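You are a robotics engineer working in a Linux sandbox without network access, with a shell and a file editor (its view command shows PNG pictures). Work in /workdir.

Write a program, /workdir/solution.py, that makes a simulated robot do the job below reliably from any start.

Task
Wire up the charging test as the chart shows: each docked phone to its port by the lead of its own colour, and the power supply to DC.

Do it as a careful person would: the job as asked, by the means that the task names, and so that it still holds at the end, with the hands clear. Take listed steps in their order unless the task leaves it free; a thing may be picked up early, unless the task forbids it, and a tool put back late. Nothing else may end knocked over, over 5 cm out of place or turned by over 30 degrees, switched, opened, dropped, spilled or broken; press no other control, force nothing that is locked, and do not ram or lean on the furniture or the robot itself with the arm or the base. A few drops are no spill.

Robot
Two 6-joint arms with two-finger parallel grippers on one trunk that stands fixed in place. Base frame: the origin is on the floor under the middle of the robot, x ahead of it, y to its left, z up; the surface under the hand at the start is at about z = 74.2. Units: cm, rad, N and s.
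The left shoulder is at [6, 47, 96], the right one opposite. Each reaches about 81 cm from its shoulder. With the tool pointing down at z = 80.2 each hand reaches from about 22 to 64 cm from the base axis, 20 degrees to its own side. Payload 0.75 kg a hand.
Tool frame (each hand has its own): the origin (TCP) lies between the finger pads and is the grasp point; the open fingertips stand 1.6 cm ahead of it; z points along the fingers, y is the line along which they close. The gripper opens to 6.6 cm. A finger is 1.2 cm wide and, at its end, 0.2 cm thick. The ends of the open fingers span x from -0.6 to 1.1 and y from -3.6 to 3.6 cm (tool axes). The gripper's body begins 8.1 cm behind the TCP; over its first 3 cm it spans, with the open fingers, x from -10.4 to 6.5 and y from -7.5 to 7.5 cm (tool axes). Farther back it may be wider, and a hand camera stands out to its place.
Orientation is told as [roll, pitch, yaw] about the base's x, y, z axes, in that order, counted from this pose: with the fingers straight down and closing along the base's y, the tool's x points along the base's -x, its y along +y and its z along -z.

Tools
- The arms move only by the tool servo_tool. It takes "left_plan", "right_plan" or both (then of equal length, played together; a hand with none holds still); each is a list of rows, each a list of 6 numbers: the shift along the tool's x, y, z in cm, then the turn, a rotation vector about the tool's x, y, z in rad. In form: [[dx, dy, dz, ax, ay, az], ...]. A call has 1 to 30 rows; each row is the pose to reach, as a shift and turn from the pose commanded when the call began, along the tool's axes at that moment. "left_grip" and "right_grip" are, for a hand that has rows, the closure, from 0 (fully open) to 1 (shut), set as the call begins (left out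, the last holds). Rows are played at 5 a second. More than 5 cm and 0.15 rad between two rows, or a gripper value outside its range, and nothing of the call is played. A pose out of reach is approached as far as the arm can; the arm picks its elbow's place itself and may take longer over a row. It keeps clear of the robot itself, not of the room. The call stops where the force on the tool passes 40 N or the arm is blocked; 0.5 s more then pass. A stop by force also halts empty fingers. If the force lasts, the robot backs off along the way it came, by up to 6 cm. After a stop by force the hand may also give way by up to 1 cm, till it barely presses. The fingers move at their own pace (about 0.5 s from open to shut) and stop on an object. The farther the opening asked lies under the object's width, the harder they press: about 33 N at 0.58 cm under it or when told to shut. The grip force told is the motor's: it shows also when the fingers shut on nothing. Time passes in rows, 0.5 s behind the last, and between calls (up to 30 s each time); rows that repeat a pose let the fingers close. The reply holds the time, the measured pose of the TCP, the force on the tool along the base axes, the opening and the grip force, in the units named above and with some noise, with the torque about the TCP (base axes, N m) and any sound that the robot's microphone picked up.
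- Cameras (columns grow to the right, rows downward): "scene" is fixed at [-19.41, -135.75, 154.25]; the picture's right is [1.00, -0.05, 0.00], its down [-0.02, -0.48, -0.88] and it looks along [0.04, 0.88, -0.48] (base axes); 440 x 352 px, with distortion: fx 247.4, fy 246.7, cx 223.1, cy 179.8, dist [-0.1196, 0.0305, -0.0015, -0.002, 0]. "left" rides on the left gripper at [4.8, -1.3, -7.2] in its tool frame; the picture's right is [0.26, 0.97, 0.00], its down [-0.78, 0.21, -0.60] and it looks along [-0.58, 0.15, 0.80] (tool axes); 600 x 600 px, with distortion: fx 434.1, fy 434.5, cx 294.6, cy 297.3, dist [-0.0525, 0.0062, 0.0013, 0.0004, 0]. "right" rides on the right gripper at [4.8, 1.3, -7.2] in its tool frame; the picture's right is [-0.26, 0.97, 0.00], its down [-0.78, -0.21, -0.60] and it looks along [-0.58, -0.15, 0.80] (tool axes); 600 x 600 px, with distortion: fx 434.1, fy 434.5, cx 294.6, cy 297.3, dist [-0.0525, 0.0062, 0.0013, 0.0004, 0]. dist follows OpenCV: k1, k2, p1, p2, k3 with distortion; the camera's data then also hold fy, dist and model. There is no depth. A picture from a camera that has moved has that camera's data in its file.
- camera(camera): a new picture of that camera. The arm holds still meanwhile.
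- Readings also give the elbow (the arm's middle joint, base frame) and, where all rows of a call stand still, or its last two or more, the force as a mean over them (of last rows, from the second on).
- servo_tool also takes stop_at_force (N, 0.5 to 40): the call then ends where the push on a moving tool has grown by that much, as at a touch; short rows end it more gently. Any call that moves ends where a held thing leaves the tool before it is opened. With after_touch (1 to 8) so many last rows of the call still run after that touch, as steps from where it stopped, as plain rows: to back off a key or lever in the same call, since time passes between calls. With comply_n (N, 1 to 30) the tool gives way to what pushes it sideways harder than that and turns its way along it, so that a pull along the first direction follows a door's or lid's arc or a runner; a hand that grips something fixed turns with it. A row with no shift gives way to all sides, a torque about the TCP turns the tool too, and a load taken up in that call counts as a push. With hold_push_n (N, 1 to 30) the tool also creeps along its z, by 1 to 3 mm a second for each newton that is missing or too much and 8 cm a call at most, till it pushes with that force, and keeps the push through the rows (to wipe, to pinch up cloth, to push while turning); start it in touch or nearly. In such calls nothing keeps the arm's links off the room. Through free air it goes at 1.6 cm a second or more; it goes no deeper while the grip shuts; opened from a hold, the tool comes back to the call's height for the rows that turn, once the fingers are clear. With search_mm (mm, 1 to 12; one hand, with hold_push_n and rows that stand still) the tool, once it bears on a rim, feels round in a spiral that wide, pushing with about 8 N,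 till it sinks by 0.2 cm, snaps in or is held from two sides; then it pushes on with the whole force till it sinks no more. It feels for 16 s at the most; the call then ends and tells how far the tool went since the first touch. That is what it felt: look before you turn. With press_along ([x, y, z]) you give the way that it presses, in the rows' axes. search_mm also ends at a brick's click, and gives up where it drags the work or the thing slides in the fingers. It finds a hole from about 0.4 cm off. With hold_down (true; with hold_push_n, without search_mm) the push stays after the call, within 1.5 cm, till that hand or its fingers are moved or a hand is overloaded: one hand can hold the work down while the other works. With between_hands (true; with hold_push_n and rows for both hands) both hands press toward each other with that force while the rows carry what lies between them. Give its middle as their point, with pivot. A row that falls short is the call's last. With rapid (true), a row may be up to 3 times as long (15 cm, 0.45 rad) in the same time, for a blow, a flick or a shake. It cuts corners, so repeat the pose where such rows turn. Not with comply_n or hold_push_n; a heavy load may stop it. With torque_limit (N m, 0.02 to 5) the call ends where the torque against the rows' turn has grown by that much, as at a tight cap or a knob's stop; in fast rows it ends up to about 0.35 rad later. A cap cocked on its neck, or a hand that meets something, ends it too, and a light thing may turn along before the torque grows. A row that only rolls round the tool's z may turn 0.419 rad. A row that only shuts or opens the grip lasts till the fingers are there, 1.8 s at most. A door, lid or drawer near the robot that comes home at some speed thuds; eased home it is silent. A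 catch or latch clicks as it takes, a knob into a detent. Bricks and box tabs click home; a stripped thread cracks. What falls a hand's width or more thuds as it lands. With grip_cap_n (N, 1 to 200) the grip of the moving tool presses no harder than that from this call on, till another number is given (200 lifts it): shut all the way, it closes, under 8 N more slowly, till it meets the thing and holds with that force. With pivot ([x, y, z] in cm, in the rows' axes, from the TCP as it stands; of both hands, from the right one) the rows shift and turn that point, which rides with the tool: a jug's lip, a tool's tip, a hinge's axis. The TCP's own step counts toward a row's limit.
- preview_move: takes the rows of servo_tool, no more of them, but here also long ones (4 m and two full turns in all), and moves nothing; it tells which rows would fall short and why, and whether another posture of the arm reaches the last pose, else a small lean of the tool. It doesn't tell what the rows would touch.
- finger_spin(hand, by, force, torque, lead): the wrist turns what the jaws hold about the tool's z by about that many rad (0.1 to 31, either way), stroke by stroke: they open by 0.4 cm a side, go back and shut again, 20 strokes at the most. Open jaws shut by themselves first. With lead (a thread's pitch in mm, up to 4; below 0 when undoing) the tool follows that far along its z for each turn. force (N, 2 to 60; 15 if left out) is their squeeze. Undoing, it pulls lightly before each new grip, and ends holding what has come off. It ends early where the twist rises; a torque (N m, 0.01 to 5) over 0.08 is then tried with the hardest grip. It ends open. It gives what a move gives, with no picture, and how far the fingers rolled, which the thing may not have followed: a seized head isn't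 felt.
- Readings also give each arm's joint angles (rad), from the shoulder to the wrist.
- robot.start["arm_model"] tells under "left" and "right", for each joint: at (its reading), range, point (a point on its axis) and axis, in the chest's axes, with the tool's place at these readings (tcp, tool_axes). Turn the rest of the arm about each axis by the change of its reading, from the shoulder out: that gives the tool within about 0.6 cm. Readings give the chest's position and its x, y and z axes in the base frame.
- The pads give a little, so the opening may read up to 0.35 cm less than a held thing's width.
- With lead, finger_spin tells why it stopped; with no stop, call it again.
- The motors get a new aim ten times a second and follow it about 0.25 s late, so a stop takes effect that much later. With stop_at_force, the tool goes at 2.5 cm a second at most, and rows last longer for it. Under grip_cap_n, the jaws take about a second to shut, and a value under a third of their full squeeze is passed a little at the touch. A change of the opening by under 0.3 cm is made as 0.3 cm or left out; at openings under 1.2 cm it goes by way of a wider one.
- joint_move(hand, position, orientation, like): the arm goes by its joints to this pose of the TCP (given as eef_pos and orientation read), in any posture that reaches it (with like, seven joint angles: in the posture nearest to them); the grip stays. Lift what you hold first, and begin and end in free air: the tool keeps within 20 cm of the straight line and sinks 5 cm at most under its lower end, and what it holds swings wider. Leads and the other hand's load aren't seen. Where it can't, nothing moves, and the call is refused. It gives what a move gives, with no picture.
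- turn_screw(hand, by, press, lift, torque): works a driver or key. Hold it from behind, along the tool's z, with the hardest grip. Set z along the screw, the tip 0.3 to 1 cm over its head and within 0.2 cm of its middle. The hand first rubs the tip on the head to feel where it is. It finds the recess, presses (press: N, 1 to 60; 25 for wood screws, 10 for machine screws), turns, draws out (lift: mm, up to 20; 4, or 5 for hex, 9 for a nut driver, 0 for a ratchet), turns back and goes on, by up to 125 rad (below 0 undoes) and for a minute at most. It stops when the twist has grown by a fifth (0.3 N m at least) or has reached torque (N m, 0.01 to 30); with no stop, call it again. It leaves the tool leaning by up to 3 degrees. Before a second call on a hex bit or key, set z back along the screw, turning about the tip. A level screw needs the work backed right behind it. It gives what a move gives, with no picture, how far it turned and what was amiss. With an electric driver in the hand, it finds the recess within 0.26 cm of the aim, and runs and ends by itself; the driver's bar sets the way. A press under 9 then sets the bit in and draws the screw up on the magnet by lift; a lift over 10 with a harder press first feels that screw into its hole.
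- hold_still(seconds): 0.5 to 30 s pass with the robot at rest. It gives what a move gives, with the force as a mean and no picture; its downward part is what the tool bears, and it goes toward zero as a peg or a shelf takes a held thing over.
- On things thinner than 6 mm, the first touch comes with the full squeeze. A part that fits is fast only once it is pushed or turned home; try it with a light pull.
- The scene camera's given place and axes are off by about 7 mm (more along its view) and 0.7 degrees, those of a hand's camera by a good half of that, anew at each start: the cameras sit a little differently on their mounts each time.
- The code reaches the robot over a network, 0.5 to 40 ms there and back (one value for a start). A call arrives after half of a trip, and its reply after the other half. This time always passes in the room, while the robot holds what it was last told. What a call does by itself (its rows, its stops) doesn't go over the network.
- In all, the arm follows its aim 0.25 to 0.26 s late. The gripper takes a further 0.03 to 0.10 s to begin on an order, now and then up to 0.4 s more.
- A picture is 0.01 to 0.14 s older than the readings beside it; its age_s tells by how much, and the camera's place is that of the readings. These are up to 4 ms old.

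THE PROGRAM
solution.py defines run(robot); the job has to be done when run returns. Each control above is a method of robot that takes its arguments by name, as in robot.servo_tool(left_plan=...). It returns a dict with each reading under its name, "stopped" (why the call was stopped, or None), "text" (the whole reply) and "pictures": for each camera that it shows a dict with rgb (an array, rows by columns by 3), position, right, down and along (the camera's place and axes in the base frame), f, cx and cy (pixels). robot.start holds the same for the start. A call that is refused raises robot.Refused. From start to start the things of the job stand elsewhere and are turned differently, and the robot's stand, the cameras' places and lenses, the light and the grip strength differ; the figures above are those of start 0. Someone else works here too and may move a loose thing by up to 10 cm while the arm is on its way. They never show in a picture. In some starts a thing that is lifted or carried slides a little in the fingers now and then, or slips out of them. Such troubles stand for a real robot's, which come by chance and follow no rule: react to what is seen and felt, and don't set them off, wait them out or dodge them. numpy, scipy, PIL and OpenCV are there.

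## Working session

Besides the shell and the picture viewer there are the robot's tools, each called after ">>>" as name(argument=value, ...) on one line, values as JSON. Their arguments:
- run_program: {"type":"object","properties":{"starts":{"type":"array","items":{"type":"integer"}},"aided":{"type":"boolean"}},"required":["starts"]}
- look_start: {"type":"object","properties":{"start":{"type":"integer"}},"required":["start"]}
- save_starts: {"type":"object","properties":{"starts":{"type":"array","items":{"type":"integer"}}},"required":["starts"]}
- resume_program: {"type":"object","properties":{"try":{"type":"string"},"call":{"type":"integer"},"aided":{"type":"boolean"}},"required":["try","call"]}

Start 0 reads:
t: 0.0
left_eef_pos: [34.46, 7.28, 102.96]
left_orientation: [0.012, 0.011, -0.005]
left_ft_force: [0.6, -0.4, 0.7]
left_moment: [0.02, -0.03, 0.04]
left_width: 6.59
left_grasp_force: 0.1
left_joint angles: [0.948, 0.489, 0.0, 0.974, 0.003, 1.695, 0.942]
left_elbow: [17.29, 31.32, 119.69]
right_eef_pos: [35.92, -21.28, 104.03]
right_orientation: [-0.01, 0.012, 0.007]
right_ft_force: [0.8, 0.0, 0.4]
right_moment: [0.0, 0.01, -0.02]
right_width: 6.59
right_grasp_force: 0.0
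right_joint angles: [0.71, 0.129, 0.0, 1.473, 0.0, 1.555, 0.703]
right_elbow: [13.38, -40.61, 125.01]
chest position: [-0.01, -0.01, 95.99]
chest axes: [[1.0, -0.0003, 0.0], [0.0003, 1.0, 0.0], [0.0, 0.0, 1.0]]
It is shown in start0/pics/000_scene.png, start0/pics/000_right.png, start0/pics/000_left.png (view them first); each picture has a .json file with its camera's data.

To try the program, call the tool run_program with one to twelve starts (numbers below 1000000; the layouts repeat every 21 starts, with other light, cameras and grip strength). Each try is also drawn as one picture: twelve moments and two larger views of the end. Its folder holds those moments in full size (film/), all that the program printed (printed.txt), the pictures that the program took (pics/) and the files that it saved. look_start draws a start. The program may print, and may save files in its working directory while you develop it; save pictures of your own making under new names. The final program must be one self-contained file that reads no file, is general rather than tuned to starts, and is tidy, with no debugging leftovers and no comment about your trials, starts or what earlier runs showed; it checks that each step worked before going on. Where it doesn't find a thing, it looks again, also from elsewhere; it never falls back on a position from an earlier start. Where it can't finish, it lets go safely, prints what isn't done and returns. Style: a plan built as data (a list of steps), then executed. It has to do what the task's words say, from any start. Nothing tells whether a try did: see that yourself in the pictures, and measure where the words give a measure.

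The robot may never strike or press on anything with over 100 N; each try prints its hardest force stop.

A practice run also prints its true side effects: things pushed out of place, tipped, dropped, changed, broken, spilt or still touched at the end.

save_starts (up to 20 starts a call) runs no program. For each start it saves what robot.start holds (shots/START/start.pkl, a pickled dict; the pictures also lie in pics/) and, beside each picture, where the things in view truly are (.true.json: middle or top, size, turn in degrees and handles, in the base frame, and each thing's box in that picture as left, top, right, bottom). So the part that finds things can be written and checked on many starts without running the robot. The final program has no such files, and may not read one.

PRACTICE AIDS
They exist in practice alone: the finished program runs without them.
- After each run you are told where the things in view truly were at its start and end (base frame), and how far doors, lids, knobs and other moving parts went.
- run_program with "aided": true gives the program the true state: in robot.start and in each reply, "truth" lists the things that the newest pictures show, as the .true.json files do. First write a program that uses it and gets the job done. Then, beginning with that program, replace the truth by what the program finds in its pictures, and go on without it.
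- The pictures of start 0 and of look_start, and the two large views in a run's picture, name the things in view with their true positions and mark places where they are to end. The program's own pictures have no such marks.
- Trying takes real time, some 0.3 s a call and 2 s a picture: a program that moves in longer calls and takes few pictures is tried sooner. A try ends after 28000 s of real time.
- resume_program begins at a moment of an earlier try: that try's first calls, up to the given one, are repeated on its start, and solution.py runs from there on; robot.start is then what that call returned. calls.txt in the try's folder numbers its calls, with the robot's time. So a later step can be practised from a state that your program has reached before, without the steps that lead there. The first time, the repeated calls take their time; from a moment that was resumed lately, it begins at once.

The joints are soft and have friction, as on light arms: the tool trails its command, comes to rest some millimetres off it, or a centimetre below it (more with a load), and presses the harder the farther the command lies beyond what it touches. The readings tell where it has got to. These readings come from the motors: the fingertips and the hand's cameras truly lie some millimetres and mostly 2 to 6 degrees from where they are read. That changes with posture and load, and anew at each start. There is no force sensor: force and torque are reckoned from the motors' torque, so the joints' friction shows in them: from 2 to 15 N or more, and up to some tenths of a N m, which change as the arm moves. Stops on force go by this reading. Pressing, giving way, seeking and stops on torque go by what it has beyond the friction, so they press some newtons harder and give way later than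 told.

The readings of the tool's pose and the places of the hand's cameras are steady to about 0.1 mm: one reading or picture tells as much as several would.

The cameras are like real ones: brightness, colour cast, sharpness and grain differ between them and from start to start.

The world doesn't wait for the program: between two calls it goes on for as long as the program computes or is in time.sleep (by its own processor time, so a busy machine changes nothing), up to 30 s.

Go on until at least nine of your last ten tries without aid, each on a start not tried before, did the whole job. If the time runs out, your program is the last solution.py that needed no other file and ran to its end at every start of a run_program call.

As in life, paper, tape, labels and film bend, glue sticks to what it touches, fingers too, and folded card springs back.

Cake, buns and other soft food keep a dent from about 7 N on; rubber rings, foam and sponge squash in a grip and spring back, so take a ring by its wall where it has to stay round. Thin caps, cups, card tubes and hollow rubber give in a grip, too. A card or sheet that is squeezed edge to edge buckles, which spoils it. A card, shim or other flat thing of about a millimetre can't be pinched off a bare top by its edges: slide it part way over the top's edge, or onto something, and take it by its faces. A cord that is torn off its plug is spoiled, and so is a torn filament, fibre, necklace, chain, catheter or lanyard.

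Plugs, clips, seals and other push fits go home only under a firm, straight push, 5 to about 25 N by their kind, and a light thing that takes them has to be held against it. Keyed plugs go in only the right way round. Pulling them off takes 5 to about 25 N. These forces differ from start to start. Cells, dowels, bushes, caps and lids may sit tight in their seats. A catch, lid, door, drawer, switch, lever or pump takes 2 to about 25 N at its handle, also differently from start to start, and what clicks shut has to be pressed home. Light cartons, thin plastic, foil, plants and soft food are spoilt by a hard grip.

```bash
cd /workdir; ls -laR . | head -50; cat start0/pics/*.json; nproc; free -g; python3 -V
```

```text
.:
total 16
drwxr-xr-x  4 agent agent 4096 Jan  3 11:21 .
drwxr-xr-x 22 root  root  4096 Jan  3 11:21 ..
drwxr-xr-x  2 agent agent 4096 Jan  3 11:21 pics
drwxr-xr-x  3 agent agent 4096 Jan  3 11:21 start0

./pics:
total 8
drwxr-xr-x 2 agent agent 4096 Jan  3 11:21 .
drwxr-xr-x 4 agent agent 4096 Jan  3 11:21 ..

./start0:
total 12
drwxr-xr-x 3 agent agent 4096 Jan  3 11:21 .
drwxr-xr-x 4 agent agent 4096 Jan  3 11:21 ..
drwxr-xr-x 2 agent agent 4096 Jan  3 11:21 pics

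./start0/pics:
total 1116
drwxr-xr-x 2 agent agent   4096 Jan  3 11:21 .
drwxr-xr-x 3 agent agent   4096 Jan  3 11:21 ..
-rw-r--r-- 1 agent agent    271 Jan  1  1970 000_left.json
-rw-r--r-- 1 agent agent 463138 Jan  1  1970 000_left.png
-rw-r--r-- 1 agent agent    277 Jan  1  1970 000_right.json
-rw-r--r-- 1 agent agent 444165 Jan  1  1970 000_right.png
-rw-r--r-- 1 agent agent    278 Jan  1  1970 000_scene.json
-rw-r--r-- 1 agent agent 204869 Jan  1  1970 000_scene.png
{"position": [29.68, 5.96, 110.26], "right": [-0.2493, 0.9683, 0.0142], "down": [0.7836, 0.1932, 0.5904], "along": [0.569, 0.1583, -0.807], "f": 434.1, "cx": 294.6, "cy": 297.3, "fy": 434.5, "dist": [-0.0525, 0.0062, 0.0013, 0.0004, 0], "model": "radial", "age_s": 0.027}{"position": [31.18, -19.94, 111.34], "right": [0.2505, 0.9681, -0.0123], "down": [0.7836, -0.1953, 0.5897], "along": [0.5684, -0.1575, -0.8075], "f": 434.1, "cx": 294.6, "cy": 297.3, "fy": 434.5, "dist": [-0.0525, 0.0062, 0.0013, 0.0004, 0], "model": "radial", "age_s": 0.045}{"position": [-19.41, -135.75, 154.25], "right": [0.9989, -0.0463, 0.0], "down": [-0.0222, -0.4793, -0.8774], "along": [0.0406, 0.8764, -0.4798], "f": 247.4, "cx": 223.1, "cy": 179.8, "fy": 246.7, "dist": [-0.1196, 0.0305, -0.0015, -0.002, 0], "model": "radial", "age_s": 0.028}2
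               total        used        free      shared  buff/cache   available
Mem:               3           0           3           0           0           3
Swap:              0           0           0
Python 3.13.15
```

View /workdir/start0/pics/000_scene.png

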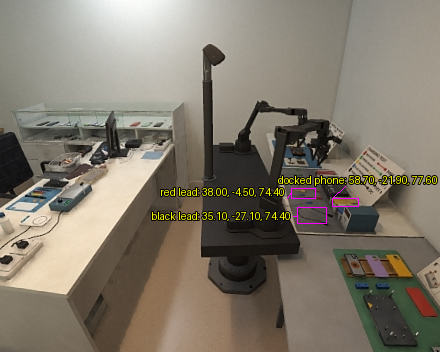

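View /workdir/start0/pics/000_right.png

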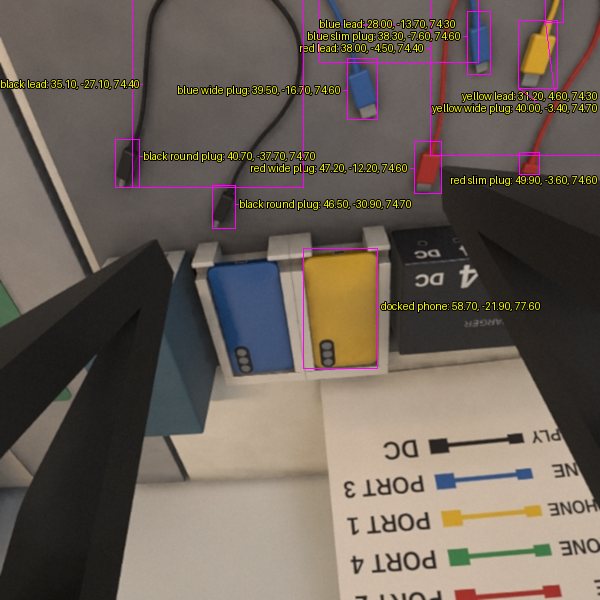

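View /workdir/start0/pics/000_left.png

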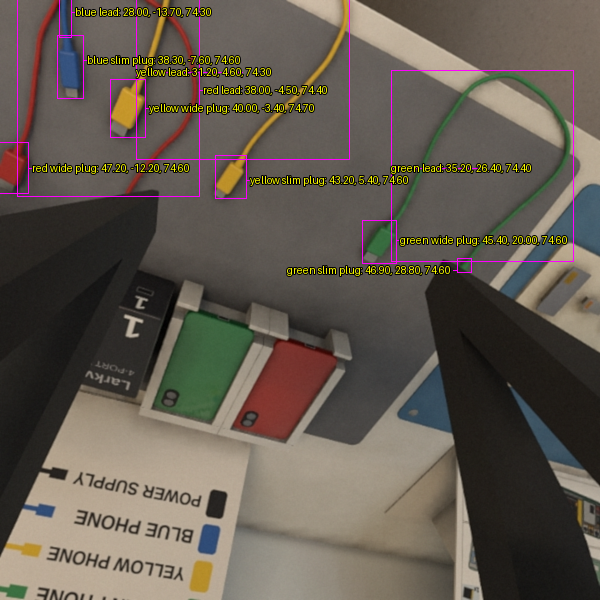

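>>> save_starts(starts=[0,1,2,3,4,5,6,7,8,9,10,11,12,13,14,15,16,17,18,19])

```text
shots/0: start.pkl, pics/000_scene.true.json, pics/000_right.true.json, pics/000_left.true.json
shots/1: start.pkl, pics/000_scene.true.json, pics/000_right.true.json, pics/000_left.true.json
shots/2: start.pkl, pics/000_scene.true.json, pics/000_right.true.json, pics/000_left.true.json
shots/3: start.pkl, pics/000_scene.true.json, pics/000_right.true.json, pics/000_left.true.json
shots/4: start.pkl, pics/000_scene.true.json, pics/000_right.true.json, pics/000_left.true.json
shots/5: start.pkl, pics/000_scene.true.json, pics/000_right.true.json, pics/000_left.true.json
shots/6: start.pkl, pics/000_scene.true.json, pics/000_right.true.json, pics/000_left.true.json
shots/7: start.pkl, pics/000_scene.true.json, pics/000_right.true.json, pics/000_left.true.json
shots/8: start.pkl, pics/000_scene.true.json, pics/000_right.true.json, pics/000_left.true.json
shots/9: start.pkl, pics/000_scene.true.json, pics/000_right.true.json, pics/000_left.true.json
shots/10: start.pkl, pics/000_scene.true.json, pics/000_right.true.json, pics/000_left.true.json
shots/11: start.pkl, pics/000_scene.true.json, pics/000_right.true.json, pics/000_left.true.json
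shots/12: start.pkl, pics/000_scene.true.json, pics/000_right.true.json, pics/000_left.true.json
shots/13: start.pkl, pics/000_scene.true.json, pics/000_right.true.json, pics/000_left.true.json
shots/14: start.pkl, pics/000_scene.true.json, pics/000_right.true.json, pics/000_left.true.json
shots/15: start.pkl, pics/000_scene.true.json, pics/000_right.true.json, pics/000_left.true.json
shots/16: start.pkl, pics/000_scene.true.json, pics/000_right.true.json, pics/000_left.true.json
shots/17: start.pkl, pics/000_scene.true.json, pics/000_right.true.json, pics/000_left.true.json
shots/18: start.pkl, pics/000_scene.true.json, pics/000_right.true.json, pics/000_left.true.json
shots/19: start.pkl, pics/000_scene.true.json, pics/000_right.true.json, pics/000_left.true.json
```

>>> look_start(start=1)

```text
t: 0.0
left_eef_pos: [31.71, 15.53, 102.02]
left_orientation: [0.012, 0.01, -0.004]
left_ft_force: [0.1, -0.2, 0.0]
left_moment: [0.02, 0.02, 0.03]
left_width: 6.6
left_grasp_force: 0.1
left_joint angles: [0.885, 0.173, 0.0, 1.482, 0.0, 1.503, 0.881]
left_elbow: [13.01, 38.39, 124.51]
right_eef_pos: [34.56, -6.61, 99.93]
right_orientation: [-0.014, 0.011, 0.006]
right_ft_force: [-0.5, 0.1, 0.8]
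right_moment: [0.02, -0.02, 0.03]
right_width: 6.6
right_grasp_force: 0.1
right_joint angles: [0.955, 0.51, 0.0, 1.04, 0.0, 1.609, 0.949]
right_elbow: [17.4, -30.8, 119.32]
chest position: [-0.0, -0.02, 96.0]
chest axes: [[1.0, -0.0001, 0.0], [0.0001, 1.0, 0.0], [0.0, 0.0, 1.0]]
pictures: runs/002_start1/pics/000_scene.png, runs/002_start1/pics/000_right.png, runs/002_start1/pics/000_left.png
```

```bash
cd /workdir; ls -R shots/0 runs; for f in shots/0/pics/*.true.json; do echo $f; cat $f; echo; done; python3 -c "
import pickle
d=pickle.load(open('shots/0/start.pkl','rb'))
for k,v in d.items():
    if k=='pictures':
        for c,p in v.items(): print(c,{a:(b if a!='rgb' else b.shape) for a,b in p.items()})
    else: print(k,':',v)
"
```

```text
runs:
002_start1

runs/002_start1:
pics

runs/002_start1/pics:
000_left.json
000_left.png
000_right.json
000_right.png
000_scene.json
000_scene.png

shots/0:
pics
start.pkl

shots/0/pics:
000_left.json
000_left.png
000_left.true.json
000_right.json
000_right.png
000_right.true.json
000_scene.json
000_scene.png
000_scene.true.json
shots/0/pics/000_left.true.json
{"time_s": 0.0, "things": [{"name": "red lead", "centre": [38.0, -4.5, 74.4], "corners": [[47.7, -2.9, 74.6], [34.3, 0.5, 74.4], [31.8, -6.5, 74.4], [44.8, -11.5, 74.6]], "top_z": 74.6, "box": [17, -15, 199, 196]}, {"name": "red slim plug", "centre": [49.9, -3.6, 74.6], "size": [1.3, 0.8, 3.2], "yaw": -108.0, "tilt": 90, "foot_top_z": [74.2, 75.0]}, {"name": "red wide plug", "centre": [47.2, -12.2, 74.6], "size": [1.7, 0.9, 3.6], "yaw": -108.0, "tilt": 90, "foot_top_z": [74.2, 75.1], "box": [-3, 142, 28, 193]}, {"name": "green lead", "centre": [35.2, 26.4, 74.4], "corners": [[44.6, 29.3, 74.6], [31.7, 31.8, 74.3], [29.6, 22.8, 74.3], [42.9, 20.4, 74.6]], "top_z": 74.6,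 "box": [391, 70, 573, 261]}, {"name": "green slim plug", "centre": [46.9, 28.8, 74.6], "size": [1.3, 0.8, 3.2], "yaw": -100.0, "tilt": 90, "foot_top_z": [74.2, 75.0], "box": [457, 258, 471, 272]}, {"name": "green wide plug", "centre": [45.4, 20.0, 74.6], "size": [1.7, 0.9, 3.6], "yaw": -100.0, "tilt": 90, "foot_top_z": [74.2, 75.1], "box": [362, 220, 396, 263]}, {"name": "yellow lead", "centre": [31.2, 4.6, 74.3], "corners": [[41.0, 6.1, 74.6], [28.8, 10.7, 74.3], [25.4, 1.8, 74.0], [37.6, -2.7, 74.7]], "top_z": 74.7, "box": [136, -15, 349, 159]}, {"name": "yellow slim plug", "centre": [43.2, 5.4, 74.6], "size": [1.3, 0.8, 3.2], "yaw": -109.0, "tilt": 90, "foot_top_z": [74.2, 75.0], "box": [215, 155, 246, 198]}, {"name": "yellow wide plug", "centre": [40.0, -3.4, 74.7], "size": [1.7, 0.9, 3.6], "yaw": -107.0, "tilt": 89, "foot_top_z": [74.2, 75.2], "box": [110, 79, 145, 137]}, {"name": "blue lead", "centre": [28.0, -13.7, 74.3], "corners": [[37.1, -17.0, 74.6], [36.0, -7.9, 74.7], [22.9, -10.0, 73.8], [24.3, -18.8, 74.2]], "top_z": 74.7, "box": [59, -11, 71, 37]}, {"name": "blue slim plug", "centre": [38.3, -7.6, 74.6], "size": [1.3, 0.8, 3.2], "yaw": -83.0, "tilt": 87, "foot_top_z": [74.2, 75.1], "box": [57, 35, 83, 98]}, {"name": "blue wide plug", "centre": [39.5, -16.7, 74.6], "size": [1.7, 0.9, 3.6], "yaw": -82.0, "tilt": 90, "foot_top_z": [74.2, 75.1]}, {"name": "black lead", "centre": [35.1, -27.1, 74.4], "corners": [[44.6, -29.2, 74.7], [34.3, -20.8, 74.4], [29.0, -28.0, 74.4], [38.7, -36.0, 74.7]], "top_z": 74.7}, {"name": "black round plug", "centre": [46.5, -30.9, 74.7], "size": [1.2, 1.1, 3.8], "yaw": -131.0, "tilt": 90, "foot_top_z": [74.2, 75.3]}, {"name": "black round plug", "centre": [40.7, -37.7, 74.7], "size": [1.2, 1.1, 3.8], "yaw": -131.0, "tilt": 90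, "foot_top_z": [74.2, 75.3]}, {"name": "docked phone", "centre": [58.7, -21.9, 77.6], "size": [6.8, 14.2, 0.8], "yaw": -97.0, "tilt": 0, "foot_top_z": [77.2, 78.0]}]}
shots/0/pics/000_right.true.json
{"time_s": 0.0, "things": [{"name": "red lead", "centre": [38.0, -4.5, 74.4], "corners": [[47.7, -2.9, 74.6], [34.3, 0.5, 74.4], [31.8, -6.5, 74.4], [44.8, -11.5, 74.6]], "top_z": 74.6, "box": [430, -14, 606, 155]}, {"name": "red slim plug", "centre": [49.9, -3.6, 74.6], "size": [1.3, 0.8, 3.2], "yaw": -108.0, "tilt": 90, "foot_top_z": [74.2, 75.0], "box": [519, 152, 539, 174]}, {"name": "red wide plug", "centre": [47.2, -12.2, 74.6], "size": [1.7, 0.9, 3.6], "yaw": -108.0, "tilt": 90, "foot_top_z": [74.2, 75.1], "box": [414, 141, 441, 193]}, {"name": "green lead", "centre": [35.2, 26.4, 74.4], "corners": [[44.6, 29.3, 74.6], [31.7, 31.8, 74.3], [29.6, 22.8, 74.3], [42.9, 20.4, 74.6]], "top_z": 74.6}, {"name": "green slim plug", "centre": [46.9, 28.8, 74.6], "size": [1.3, 0.8, 3.2], "yaw": -100.0, "tilt": 90, "foot_top_z": [74.2, 75.0]}, {"name": "green wide plug", "centre": [45.4, 20.0, 74.6], "size": [1.7, 0.9, 3.6], "yaw": -100.0, "tilt": 90, "foot_top_z": [74.2, 75.1]}, {"name": "yellow lead", "centre": [31.2, 4.6, 74.3], "corners": [[41.0, 6.1, 74.6], [28.8, 10.7, 74.3], [25.4, 1.8, 74.0], [37.6, -2.7, 74.7]], "top_z": 74.7, "box": [545, -10, 563, 22]}, {"name": "yellow slim plug", "centre": [43.2, 5.4, 74.6], "size": [1.3, 0.8, 3.2], "yaw": -109.0, "tilt": 90, "foot_top_z": [74.2, 75.0]}, {"name": "yellow wide plug", "centre": [40.0, -3.4, 74.7], "size": [1.7, 0.9, 3.6], "yaw": -107.0, "tilt": 89, "foot_top_z": [74.2, 75.2], "box": [518, 20, 557, 88]}, {"name": "blue lead", "centre": [28.0, -13.7, 74.3], "corners": [[37.1, -17.0, 74.6], [36.0, -7.9, 74.7], [22.9, -10.0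, 73.8], [24.3, -18.8, 74.2]], "top_z": 74.7, "box": [319, -15, 478, 62]}, {"name": "blue slim plug", "centre": [38.3, -7.6, 74.6], "size": [1.3, 0.8, 3.2], "yaw": -83.0, "tilt": 87, "foot_top_z": [74.2, 75.1], "box": [467, 11, 490, 74]}, {"name": "blue wide plug", "centre": [39.5, -16.7, 74.6], "size": [1.7, 0.9, 3.6], "yaw": -82.0, "tilt": 90, "foot_top_z": [74.2, 75.1], "box": [347, 58, 377, 119]}, {"name": "black lead", "centre": [35.1, -27.1, 74.4], "corners": [[44.6, -29.2, 74.7], [34.3, -20.8, 74.4], [29.0, -28.0, 74.4], [38.7, -36.0, 74.7]], "top_z": 74.7, "box": [132, -15, 303, 187]}, {"name": "black round plug", "centre": [46.5, -30.9, 74.7], "size": [1.2, 1.1, 3.8], "yaw": -131.0, "tilt": 90, "foot_top_z": [74.2, 75.3], "box": [212, 185, 235, 228]}, {"name": "black round plug", "centre": [40.7, -37.7, 74.7], "size": [1.2, 1.1, 3.8], "yaw": -131.0, "tilt": 90, "foot_top_z": [74.2, 75.3], "box": [115, 139, 139, 187]}, {"name": "docked phone", "centre": [58.7, -21.9, 77.6], "size": [6.8, 14.2, 0.8], "yaw": -97.0, "tilt": 0, "foot_top_z": [77.2, 78.0], "box": [303, 248, 377, 368]}]}
shots/0/pics/000_scene.true.json
{"time_s": 0.0, "things": [{"name": "red lead", "centre": [38.0, -4.5, 74.4], "corners": [[47.7, -2.9, 74.6], [34.3, 0.5, 74.4], [31.8, -6.5, 74.4], [44.8, -11.5, 74.6]], "top_z": 74.6, "box": [291, 188, 315, 198]}, {"name": "red slim plug", "centre": [49.9, -3.6, 74.6], "size": [1.3, 0.8, 3.2], "yaw": -108.0, "tilt": 90, "foot_top_z": [74.2, 75.0]}, {"name": "red wide plug", "centre": [47.2, -12.2, 74.6], "size": [1.7, 0.9, 3.6], "yaw": -108.0, "tilt": 90, "foot_top_z": [74.2, 75.1]}, {"name": "green lead", "centre": [35.2, 26.4, 74.4], "corners": [[44.6, 29.3, 74.6], [31.7, 31.8, 74.3], [29.6, 22.8, 74.3], [42.9, 20.4, 74.6]], "top_z": 74.6}, {"name":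 "green slim plug", "centre": [46.9, 28.8, 74.6], "size": [1.3, 0.8, 3.2], "yaw": -100.0, "tilt": 90, "foot_top_z": [74.2, 75.0]}, {"name": "green wide plug", "centre": [45.4, 20.0, 74.6], "size": [1.7, 0.9, 3.6], "yaw": -100.0, "tilt": 90, "foot_top_z": [74.2, 75.1]}, {"name": "yellow lead", "centre": [31.2, 4.6, 74.3], "corners": [[41.0, 6.1, 74.6], [28.8, 10.7, 74.3], [25.4, 1.8, 74.0], [37.6, -2.7, 74.7]], "top_z": 74.7}, {"name": "yellow slim plug", "centre": [43.2, 5.4, 74.6], "size": [1.3, 0.8, 3.2], "yaw": -109.0, "tilt": 90, "foot_top_z": [74.2, 75.0]}, {"name": "yellow wide plug", "centre": [40.0, -3.4, 74.7], "size": [1.7, 0.9, 3.6], "yaw": -107.0, "tilt": 89, "foot_top_z": [74.2, 75.2]}, {"name": "blue lead", "centre": [28.0, -13.7, 74.3], "corners": [[37.1, -17.0, 74.6], [36.0, -7.9, 74.7], [22.9, -10.0, 73.8], [24.3, -18.8, 74.2]], "top_z": 74.7}, {"name": "blue slim plug", "centre": [38.3, -7.6, 74.6], "size": [1.3, 0.8, 3.2], "yaw": -83.0, "tilt": 87, "foot_top_z": [74.2, 75.1]}, {"name": "blue wide plug", "centre": [39.5, -16.7, 74.6], "size": [1.7, 0.9, 3.6], "yaw": -82.0, "tilt": 90, "foot_top_z": [74.2, 75.1]}, {"name": "black lead", "centre": [35.1, -27.1, 74.4], "corners": [[44.6, -29.2, 74.7], [34.3, -20.8, 74.4], [29.0, -28.0, 74.4], [38.7, -36.0, 74.7]], "top_z": 74.7, "box": [297, 207, 326, 223]}, {"name": "black round plug", "centre": [46.5, -30.9, 74.7], "size": [1.2, 1.1, 3.8], "yaw": -131.0, "tilt": 90, "foot_top_z": [74.2, 75.3]}, {"name": "black round plug", "centre": [40.7, -37.7, 74.7], "size": [1.2, 1.1, 3.8], "yaw": -131.0, "tilt": 90, "foot_top_z": [74.2, 75.3]}, {"name": "docked phone", "centre": [58.7, -21.9, 77.6], "size": [6.8, 14.2, 0.8], "yaw": -97.0, "tilt": 0, "foot_top_z": [77.2, 78.0], "box": [332, 198, 358, 206]}]}
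stopped : None
text : t: 0.0
left_eef_pos: [34.46, 7.28, 102.96]
left_orientation: [0.012, 0.011, -0.005]
left_ft_force: [0.6, -0.4, 0.7]
left_moment: [0.02, -0.03, 0.04]
left_width: 6.59
left_grasp_force: 0.1
left_joint angles: [0.948, 0.489, 0.0, 0.974, 0.003, 1.695, 0.942]
left_elbow: [17.29, 31.32, 119.69]
right_eef_pos: [35.92, -21.28, 104.03]
right_orientation: [-0.01, 0.012, 0.007]
right_ft_force: [0.8, 0.0, 0.4]
right_moment: [0.0, 0.01, -0.02]
right_width: 6.59
right_grasp_force: 0.0
right_joint angles: [0.71, 0.129, 0.0, 1.473, 0.0, 1.555, 0.703]
right_elbow: [13.38, -40.61, 125.01]
chest position: [-0.01, -0.01, 95.99]
chest axes: [[1.0, -0.0003, 0.0], [0.0003, 1.0, 0.0], [0.0, 0.0, 1.0]]
t : 0.0
left_eef_pos : [34.46, 7.28, 102.96]
left_orientation : [0.012, 0.011, -0.005]
left_ft_force : [0.6, -0.4, 0.7]
left_moment : [0.02, -0.03, 0.04]
left_width : 6.59
left_grasp_force : 0.1
left_joint angles : [0.948, 0.489, 0.0, 0.974, 0.003, 1.695, 0.942]
left_elbow : [17.29, 31.32, 119.69]
right_eef_pos : [35.92, -21.28, 104.03]
right_orientation : [-0.01, 0.012, 0.007]
right_ft_force : [0.8, 0.0, 0.4]
right_moment : [0.0, 0.01, -0.02]
right_width : 6.59
right_grasp_force : 0.0
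right_joint angles : [0.71, 0.129, 0.0, 1.473, 0.0, 1.555, 0.703]
right_elbow : [13.38, -40.61, 125.01]
chest position : [-0.01, -0.01, 95.99]
chest axes : [[1.0, -0.0003, 0.0], [0.0003, 1.0, 0.0], [0.0, 0.0, 1.0]]
scene {'position': array([ -19.41, -135.75,  154.25]), 'right': array([ 0.9989, -0.0463,  0.    ]), 'down': array([-0.0222, -0.4793, -0.8774]), 'along': array([ 0.0406,  0.8764, -0.4798]), 'f': 247.4, 'cx': 223.1, 'cy': 179.8, 'fy': 246.7, 'dist': array([-0.1196,  0.0305, -0.0015, -0.002 ,  0.    ]), 'model': 'radial', 'age_s': 0.028, 'rgb': (352, 440, 3)}
right {'position': array([ 31.18, -19.94, 111.34]), 'right': array([ 0.2505,  0.9681, -0.0123]), 'down': array([ 0.7836, -0.1953,  0.5897]), 'along': array([ 0.5684, -0.1575, -0.8075]), 'f': 434.1, 'cx': 294.6, 'cy': 297.3, 'fy': 434.5, 'dist': array([-0.0525,  0.0062,  0.0013,  0.0004,  0.    ]), 'model': 'radial', 'age_s': 0.045, 'rgb': (600, 600, 3)}
left {'position': array([ 29.68,   5.96, 110.26]), 'right': array([-0.2493,  0.9683,  0.0142]), 'down': array([0.7836, 0.1932, 0.5904]), 'along': array([ 0.569 ,  0.1583, -0.807 ]), 'f': 434.1, 'cx': 294.6, 'cy': 297.3, 'fy': 434.5, 'dist': array([-0.0525,  0.0062,  0.0013,  0.0004,  0.    ]), 'model': 'radial', 'age_s': 0.027, 'rgb': (600, 600, 3)}
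arm_model : {'left': {'at': [0.94824, 0.48887, 0.00017, 0.97354, 0.00279, 1.69559, 0.94248], 'range': [[-3.05433, 3.05433], [-1.81514, 1.22173], [0.0, 0.0], [0.03491, 3.10669], [-3.05433, 3.05433], [-1.8326, 2.19911], [-3.05433, 3.05433]], 'point': [[6.0, 47.0, -4.81], [6.0, 47.0, 0.0], [6.0, 47.0, 0.0], [17.28, 31.28, 23.69], [28.87, 15.13, 25.86], [34.67, 7.05, 26.94], [34.55, 7.18, 16.46]], 'axis': [[0.0, 0.0, -1.0], [0.8124, 0.5831, 0.0], [0.0, 0.0, 0.0], [0.8124, 0.5831, 0.0], [-0.5797, 0.8076, -0.1082], [0.8126, 0.5829, -0.0027], [0.0117, -0.0117, 0.9999]], 'slides': [False, False, False, False, False, False, False], 'tcp': [34.44, 7.29, 6.97], 'tool_axes': [[-0.9999, 0.0052, 0.011], [0.0053, 0.9999, 0.0116], [-0.0109, 0.0117, -0.9999]]}, 'right': {'at': [0.71017, 0.12933, 0.0, 1.47358, 0.00052, 1.55422, 0.7025], 'range': [[-3.05433, 3.05433], [-1.81514, 1.22173], [0.0, 0.0], [0.03491, 3.10669], [-3.05433, 3.05433], [-1.8326, 2.19911], [-3.05433, 3.05433]], 'point': [[6.0, -47.0, -4.8], [6.0, -47.0, 0.0], [6.0, -47.0, 0.0], [13.41, -40.63, 28.98], [28.57, -27.59, 28.34], [36.15, -21.08, 28.01], [36.02, -21.18, 17.54]], 'axis': [[0.0, 0.0, 1.0], [-0.6519, 0.7583, 0.0], [0.0, 0.0, 0.0], [-0.6519, 0.7583, 0.0], [0.7579, 0.6516, -0.0322], [-0.6519, 0.7583, 0.0005], [-0.0122, -0.0099, -0.9999]], 'slides': [False, False, False, False, False, False, False], 'tcp': [35.91, -21.28, 8.04], 'tool_axes': [[-0.9999, -0.0068, 0.0115], [-0.0069, 0.9999, -0.0098], [-0.0114, -0.0099, -0.9999]]}}
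```

>>> save_starts(starts=[20,21,22,23,24,25,26,27,28,29,30,31,32,33,34,35,36,37,38,39])

```text
shots/20: start.pkl, pics/000_scene.true.json, pics/000_right.true.json, pics/000_left.true.json
shots/21: start.pkl, pics/000_scene.true.json, pics/000_right.true.json, pics/000_left.true.json
shots/22: start.pkl, pics/000_scene.true.json, pics/000_right.true.json, pics/000_left.true.json
shots/23: start.pkl, pics/000_scene.true.json, pics/000_right.true.json, pics/000_left.true.json
shots/24: start.pkl, pics/000_scene.true.json, pics/000_right.true.json, pics/000_left.true.json
shots/25: start.pkl, pics/000_scene.true.json, pics/000_right.true.json, pics/000_left.true.json
shots/26: start.pkl, pics/000_scene.true.json, pics/000_right.true.json, pics/000_left.true.json
shots/27: start.pkl, pics/000_scene.true.json, pics/000_right.true.json, pics/000_left.true.json
shots/28: start.pkl, pics/000_scene.true.json, pics/000_right.true.json, pics/000_left.true.json
shots/29: start.pkl, pics/000_scene.true.json, pics/000_right.true.json, pics/000_left.true.json
shots/30: start.pkl, pics/000_scene.true.json, pics/000_right.true.json, pics/000_left.true.json
shots/31: start.pkl, pics/000_scene.true.json, pics/000_right.true.json, pics/000_left.true.json
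shots/32: start.pkl, pics/000_scene.true.json, pics/000_right.true.json, pics/000_left.true.json
shots/33: start.pkl, pics/000_scene.true.json, pics/000_right.true.json, pics/000_left.true.json
shots/34: start.pkl, pics/000_scene.true.json, pics/000_right.true.json, pics/000_left.true.json
shots/35: start.pkl, pics/000_scene.true.json, pics/000_right.true.json, pics/000_left.true.json
shots/36: start.pkl, pics/000_scene.true.json, pics/000_right.true.json, pics/000_left.true.json
shots/37: start.pkl, pics/000_scene.true.json, pics/000_right.true.json, pics/000_left.true.json
shots/38: start.pkl, pics/000_scene.true.json, pics/000_right.true.json, pics/000_left.true.json
shots/39: start.pkl, pics/000_scene.true.json, pics/000_right.true.json, pics/000_left.true.json
```

```bash
cd /workdir; mkdir -p dev; cat > dev/mont.py <<'E'
import sys, cv2, numpy as np
def mont(ims, cols, size=None):
    ims=[cv2.resize(i,size,interpolation=cv2.INTER_AREA) if size else i for i in ims]
    while len(ims)%cols: ims.append(np.zeros_like(ims[0]))
    return np.vstack([np.hstack(ims[i:i+cols]) for i in range(0,len(ims),cols)])
if __name__=='__main__':
    out=sys.argv[1]; cols=int(sys.argv[2]); s=int(sys.argv[3])
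    ims=[]
    for f in sys.argv[4:]:
        im=cv2.imread(f)
        if 'scene' not in f: im=im[::-1,::-1].copy()
        im=cv2.resize(im,(s,s),interpolation=cv2.INTER_AREA if s<600 else cv2.INTER_CUBIC)
        cv2.putText(im,'/'.join(f.split('/')[-3::2]),(3,14),0,0.5,(255,0,255),1)
        ims.append(im)
    cv2.imwrite(out,mont(ims,cols))
E
python3 dev/mont.py dev/m1.png 4 480 $(for s in 0 1 2 3 4 5; do echo shots/$s/pics/000_left.png shots/$s/pics/000_right.png; done)
python3 dev/mont.py dev/m2.png 4 480 $(for s in 6 7 8 9 10 11; do echo shots/$s/pics/000_left.png shots/$s/pics/000_right.png; done)
python3 dev/mont.py dev/m3.png 4 480 $(for s in 12 13 14 15 16 17; do echo shots/$s/pics/000_left.png shots/$s/pics/000_right.png; done)
python3 dev/mont.py dev/m4.png 4 480 $(for s in 18 19 20 21 22 23; do echo shots/$s/pics/000_left.png shots/$s/pics/000_right.png; done)
```

```text
(no output)
```

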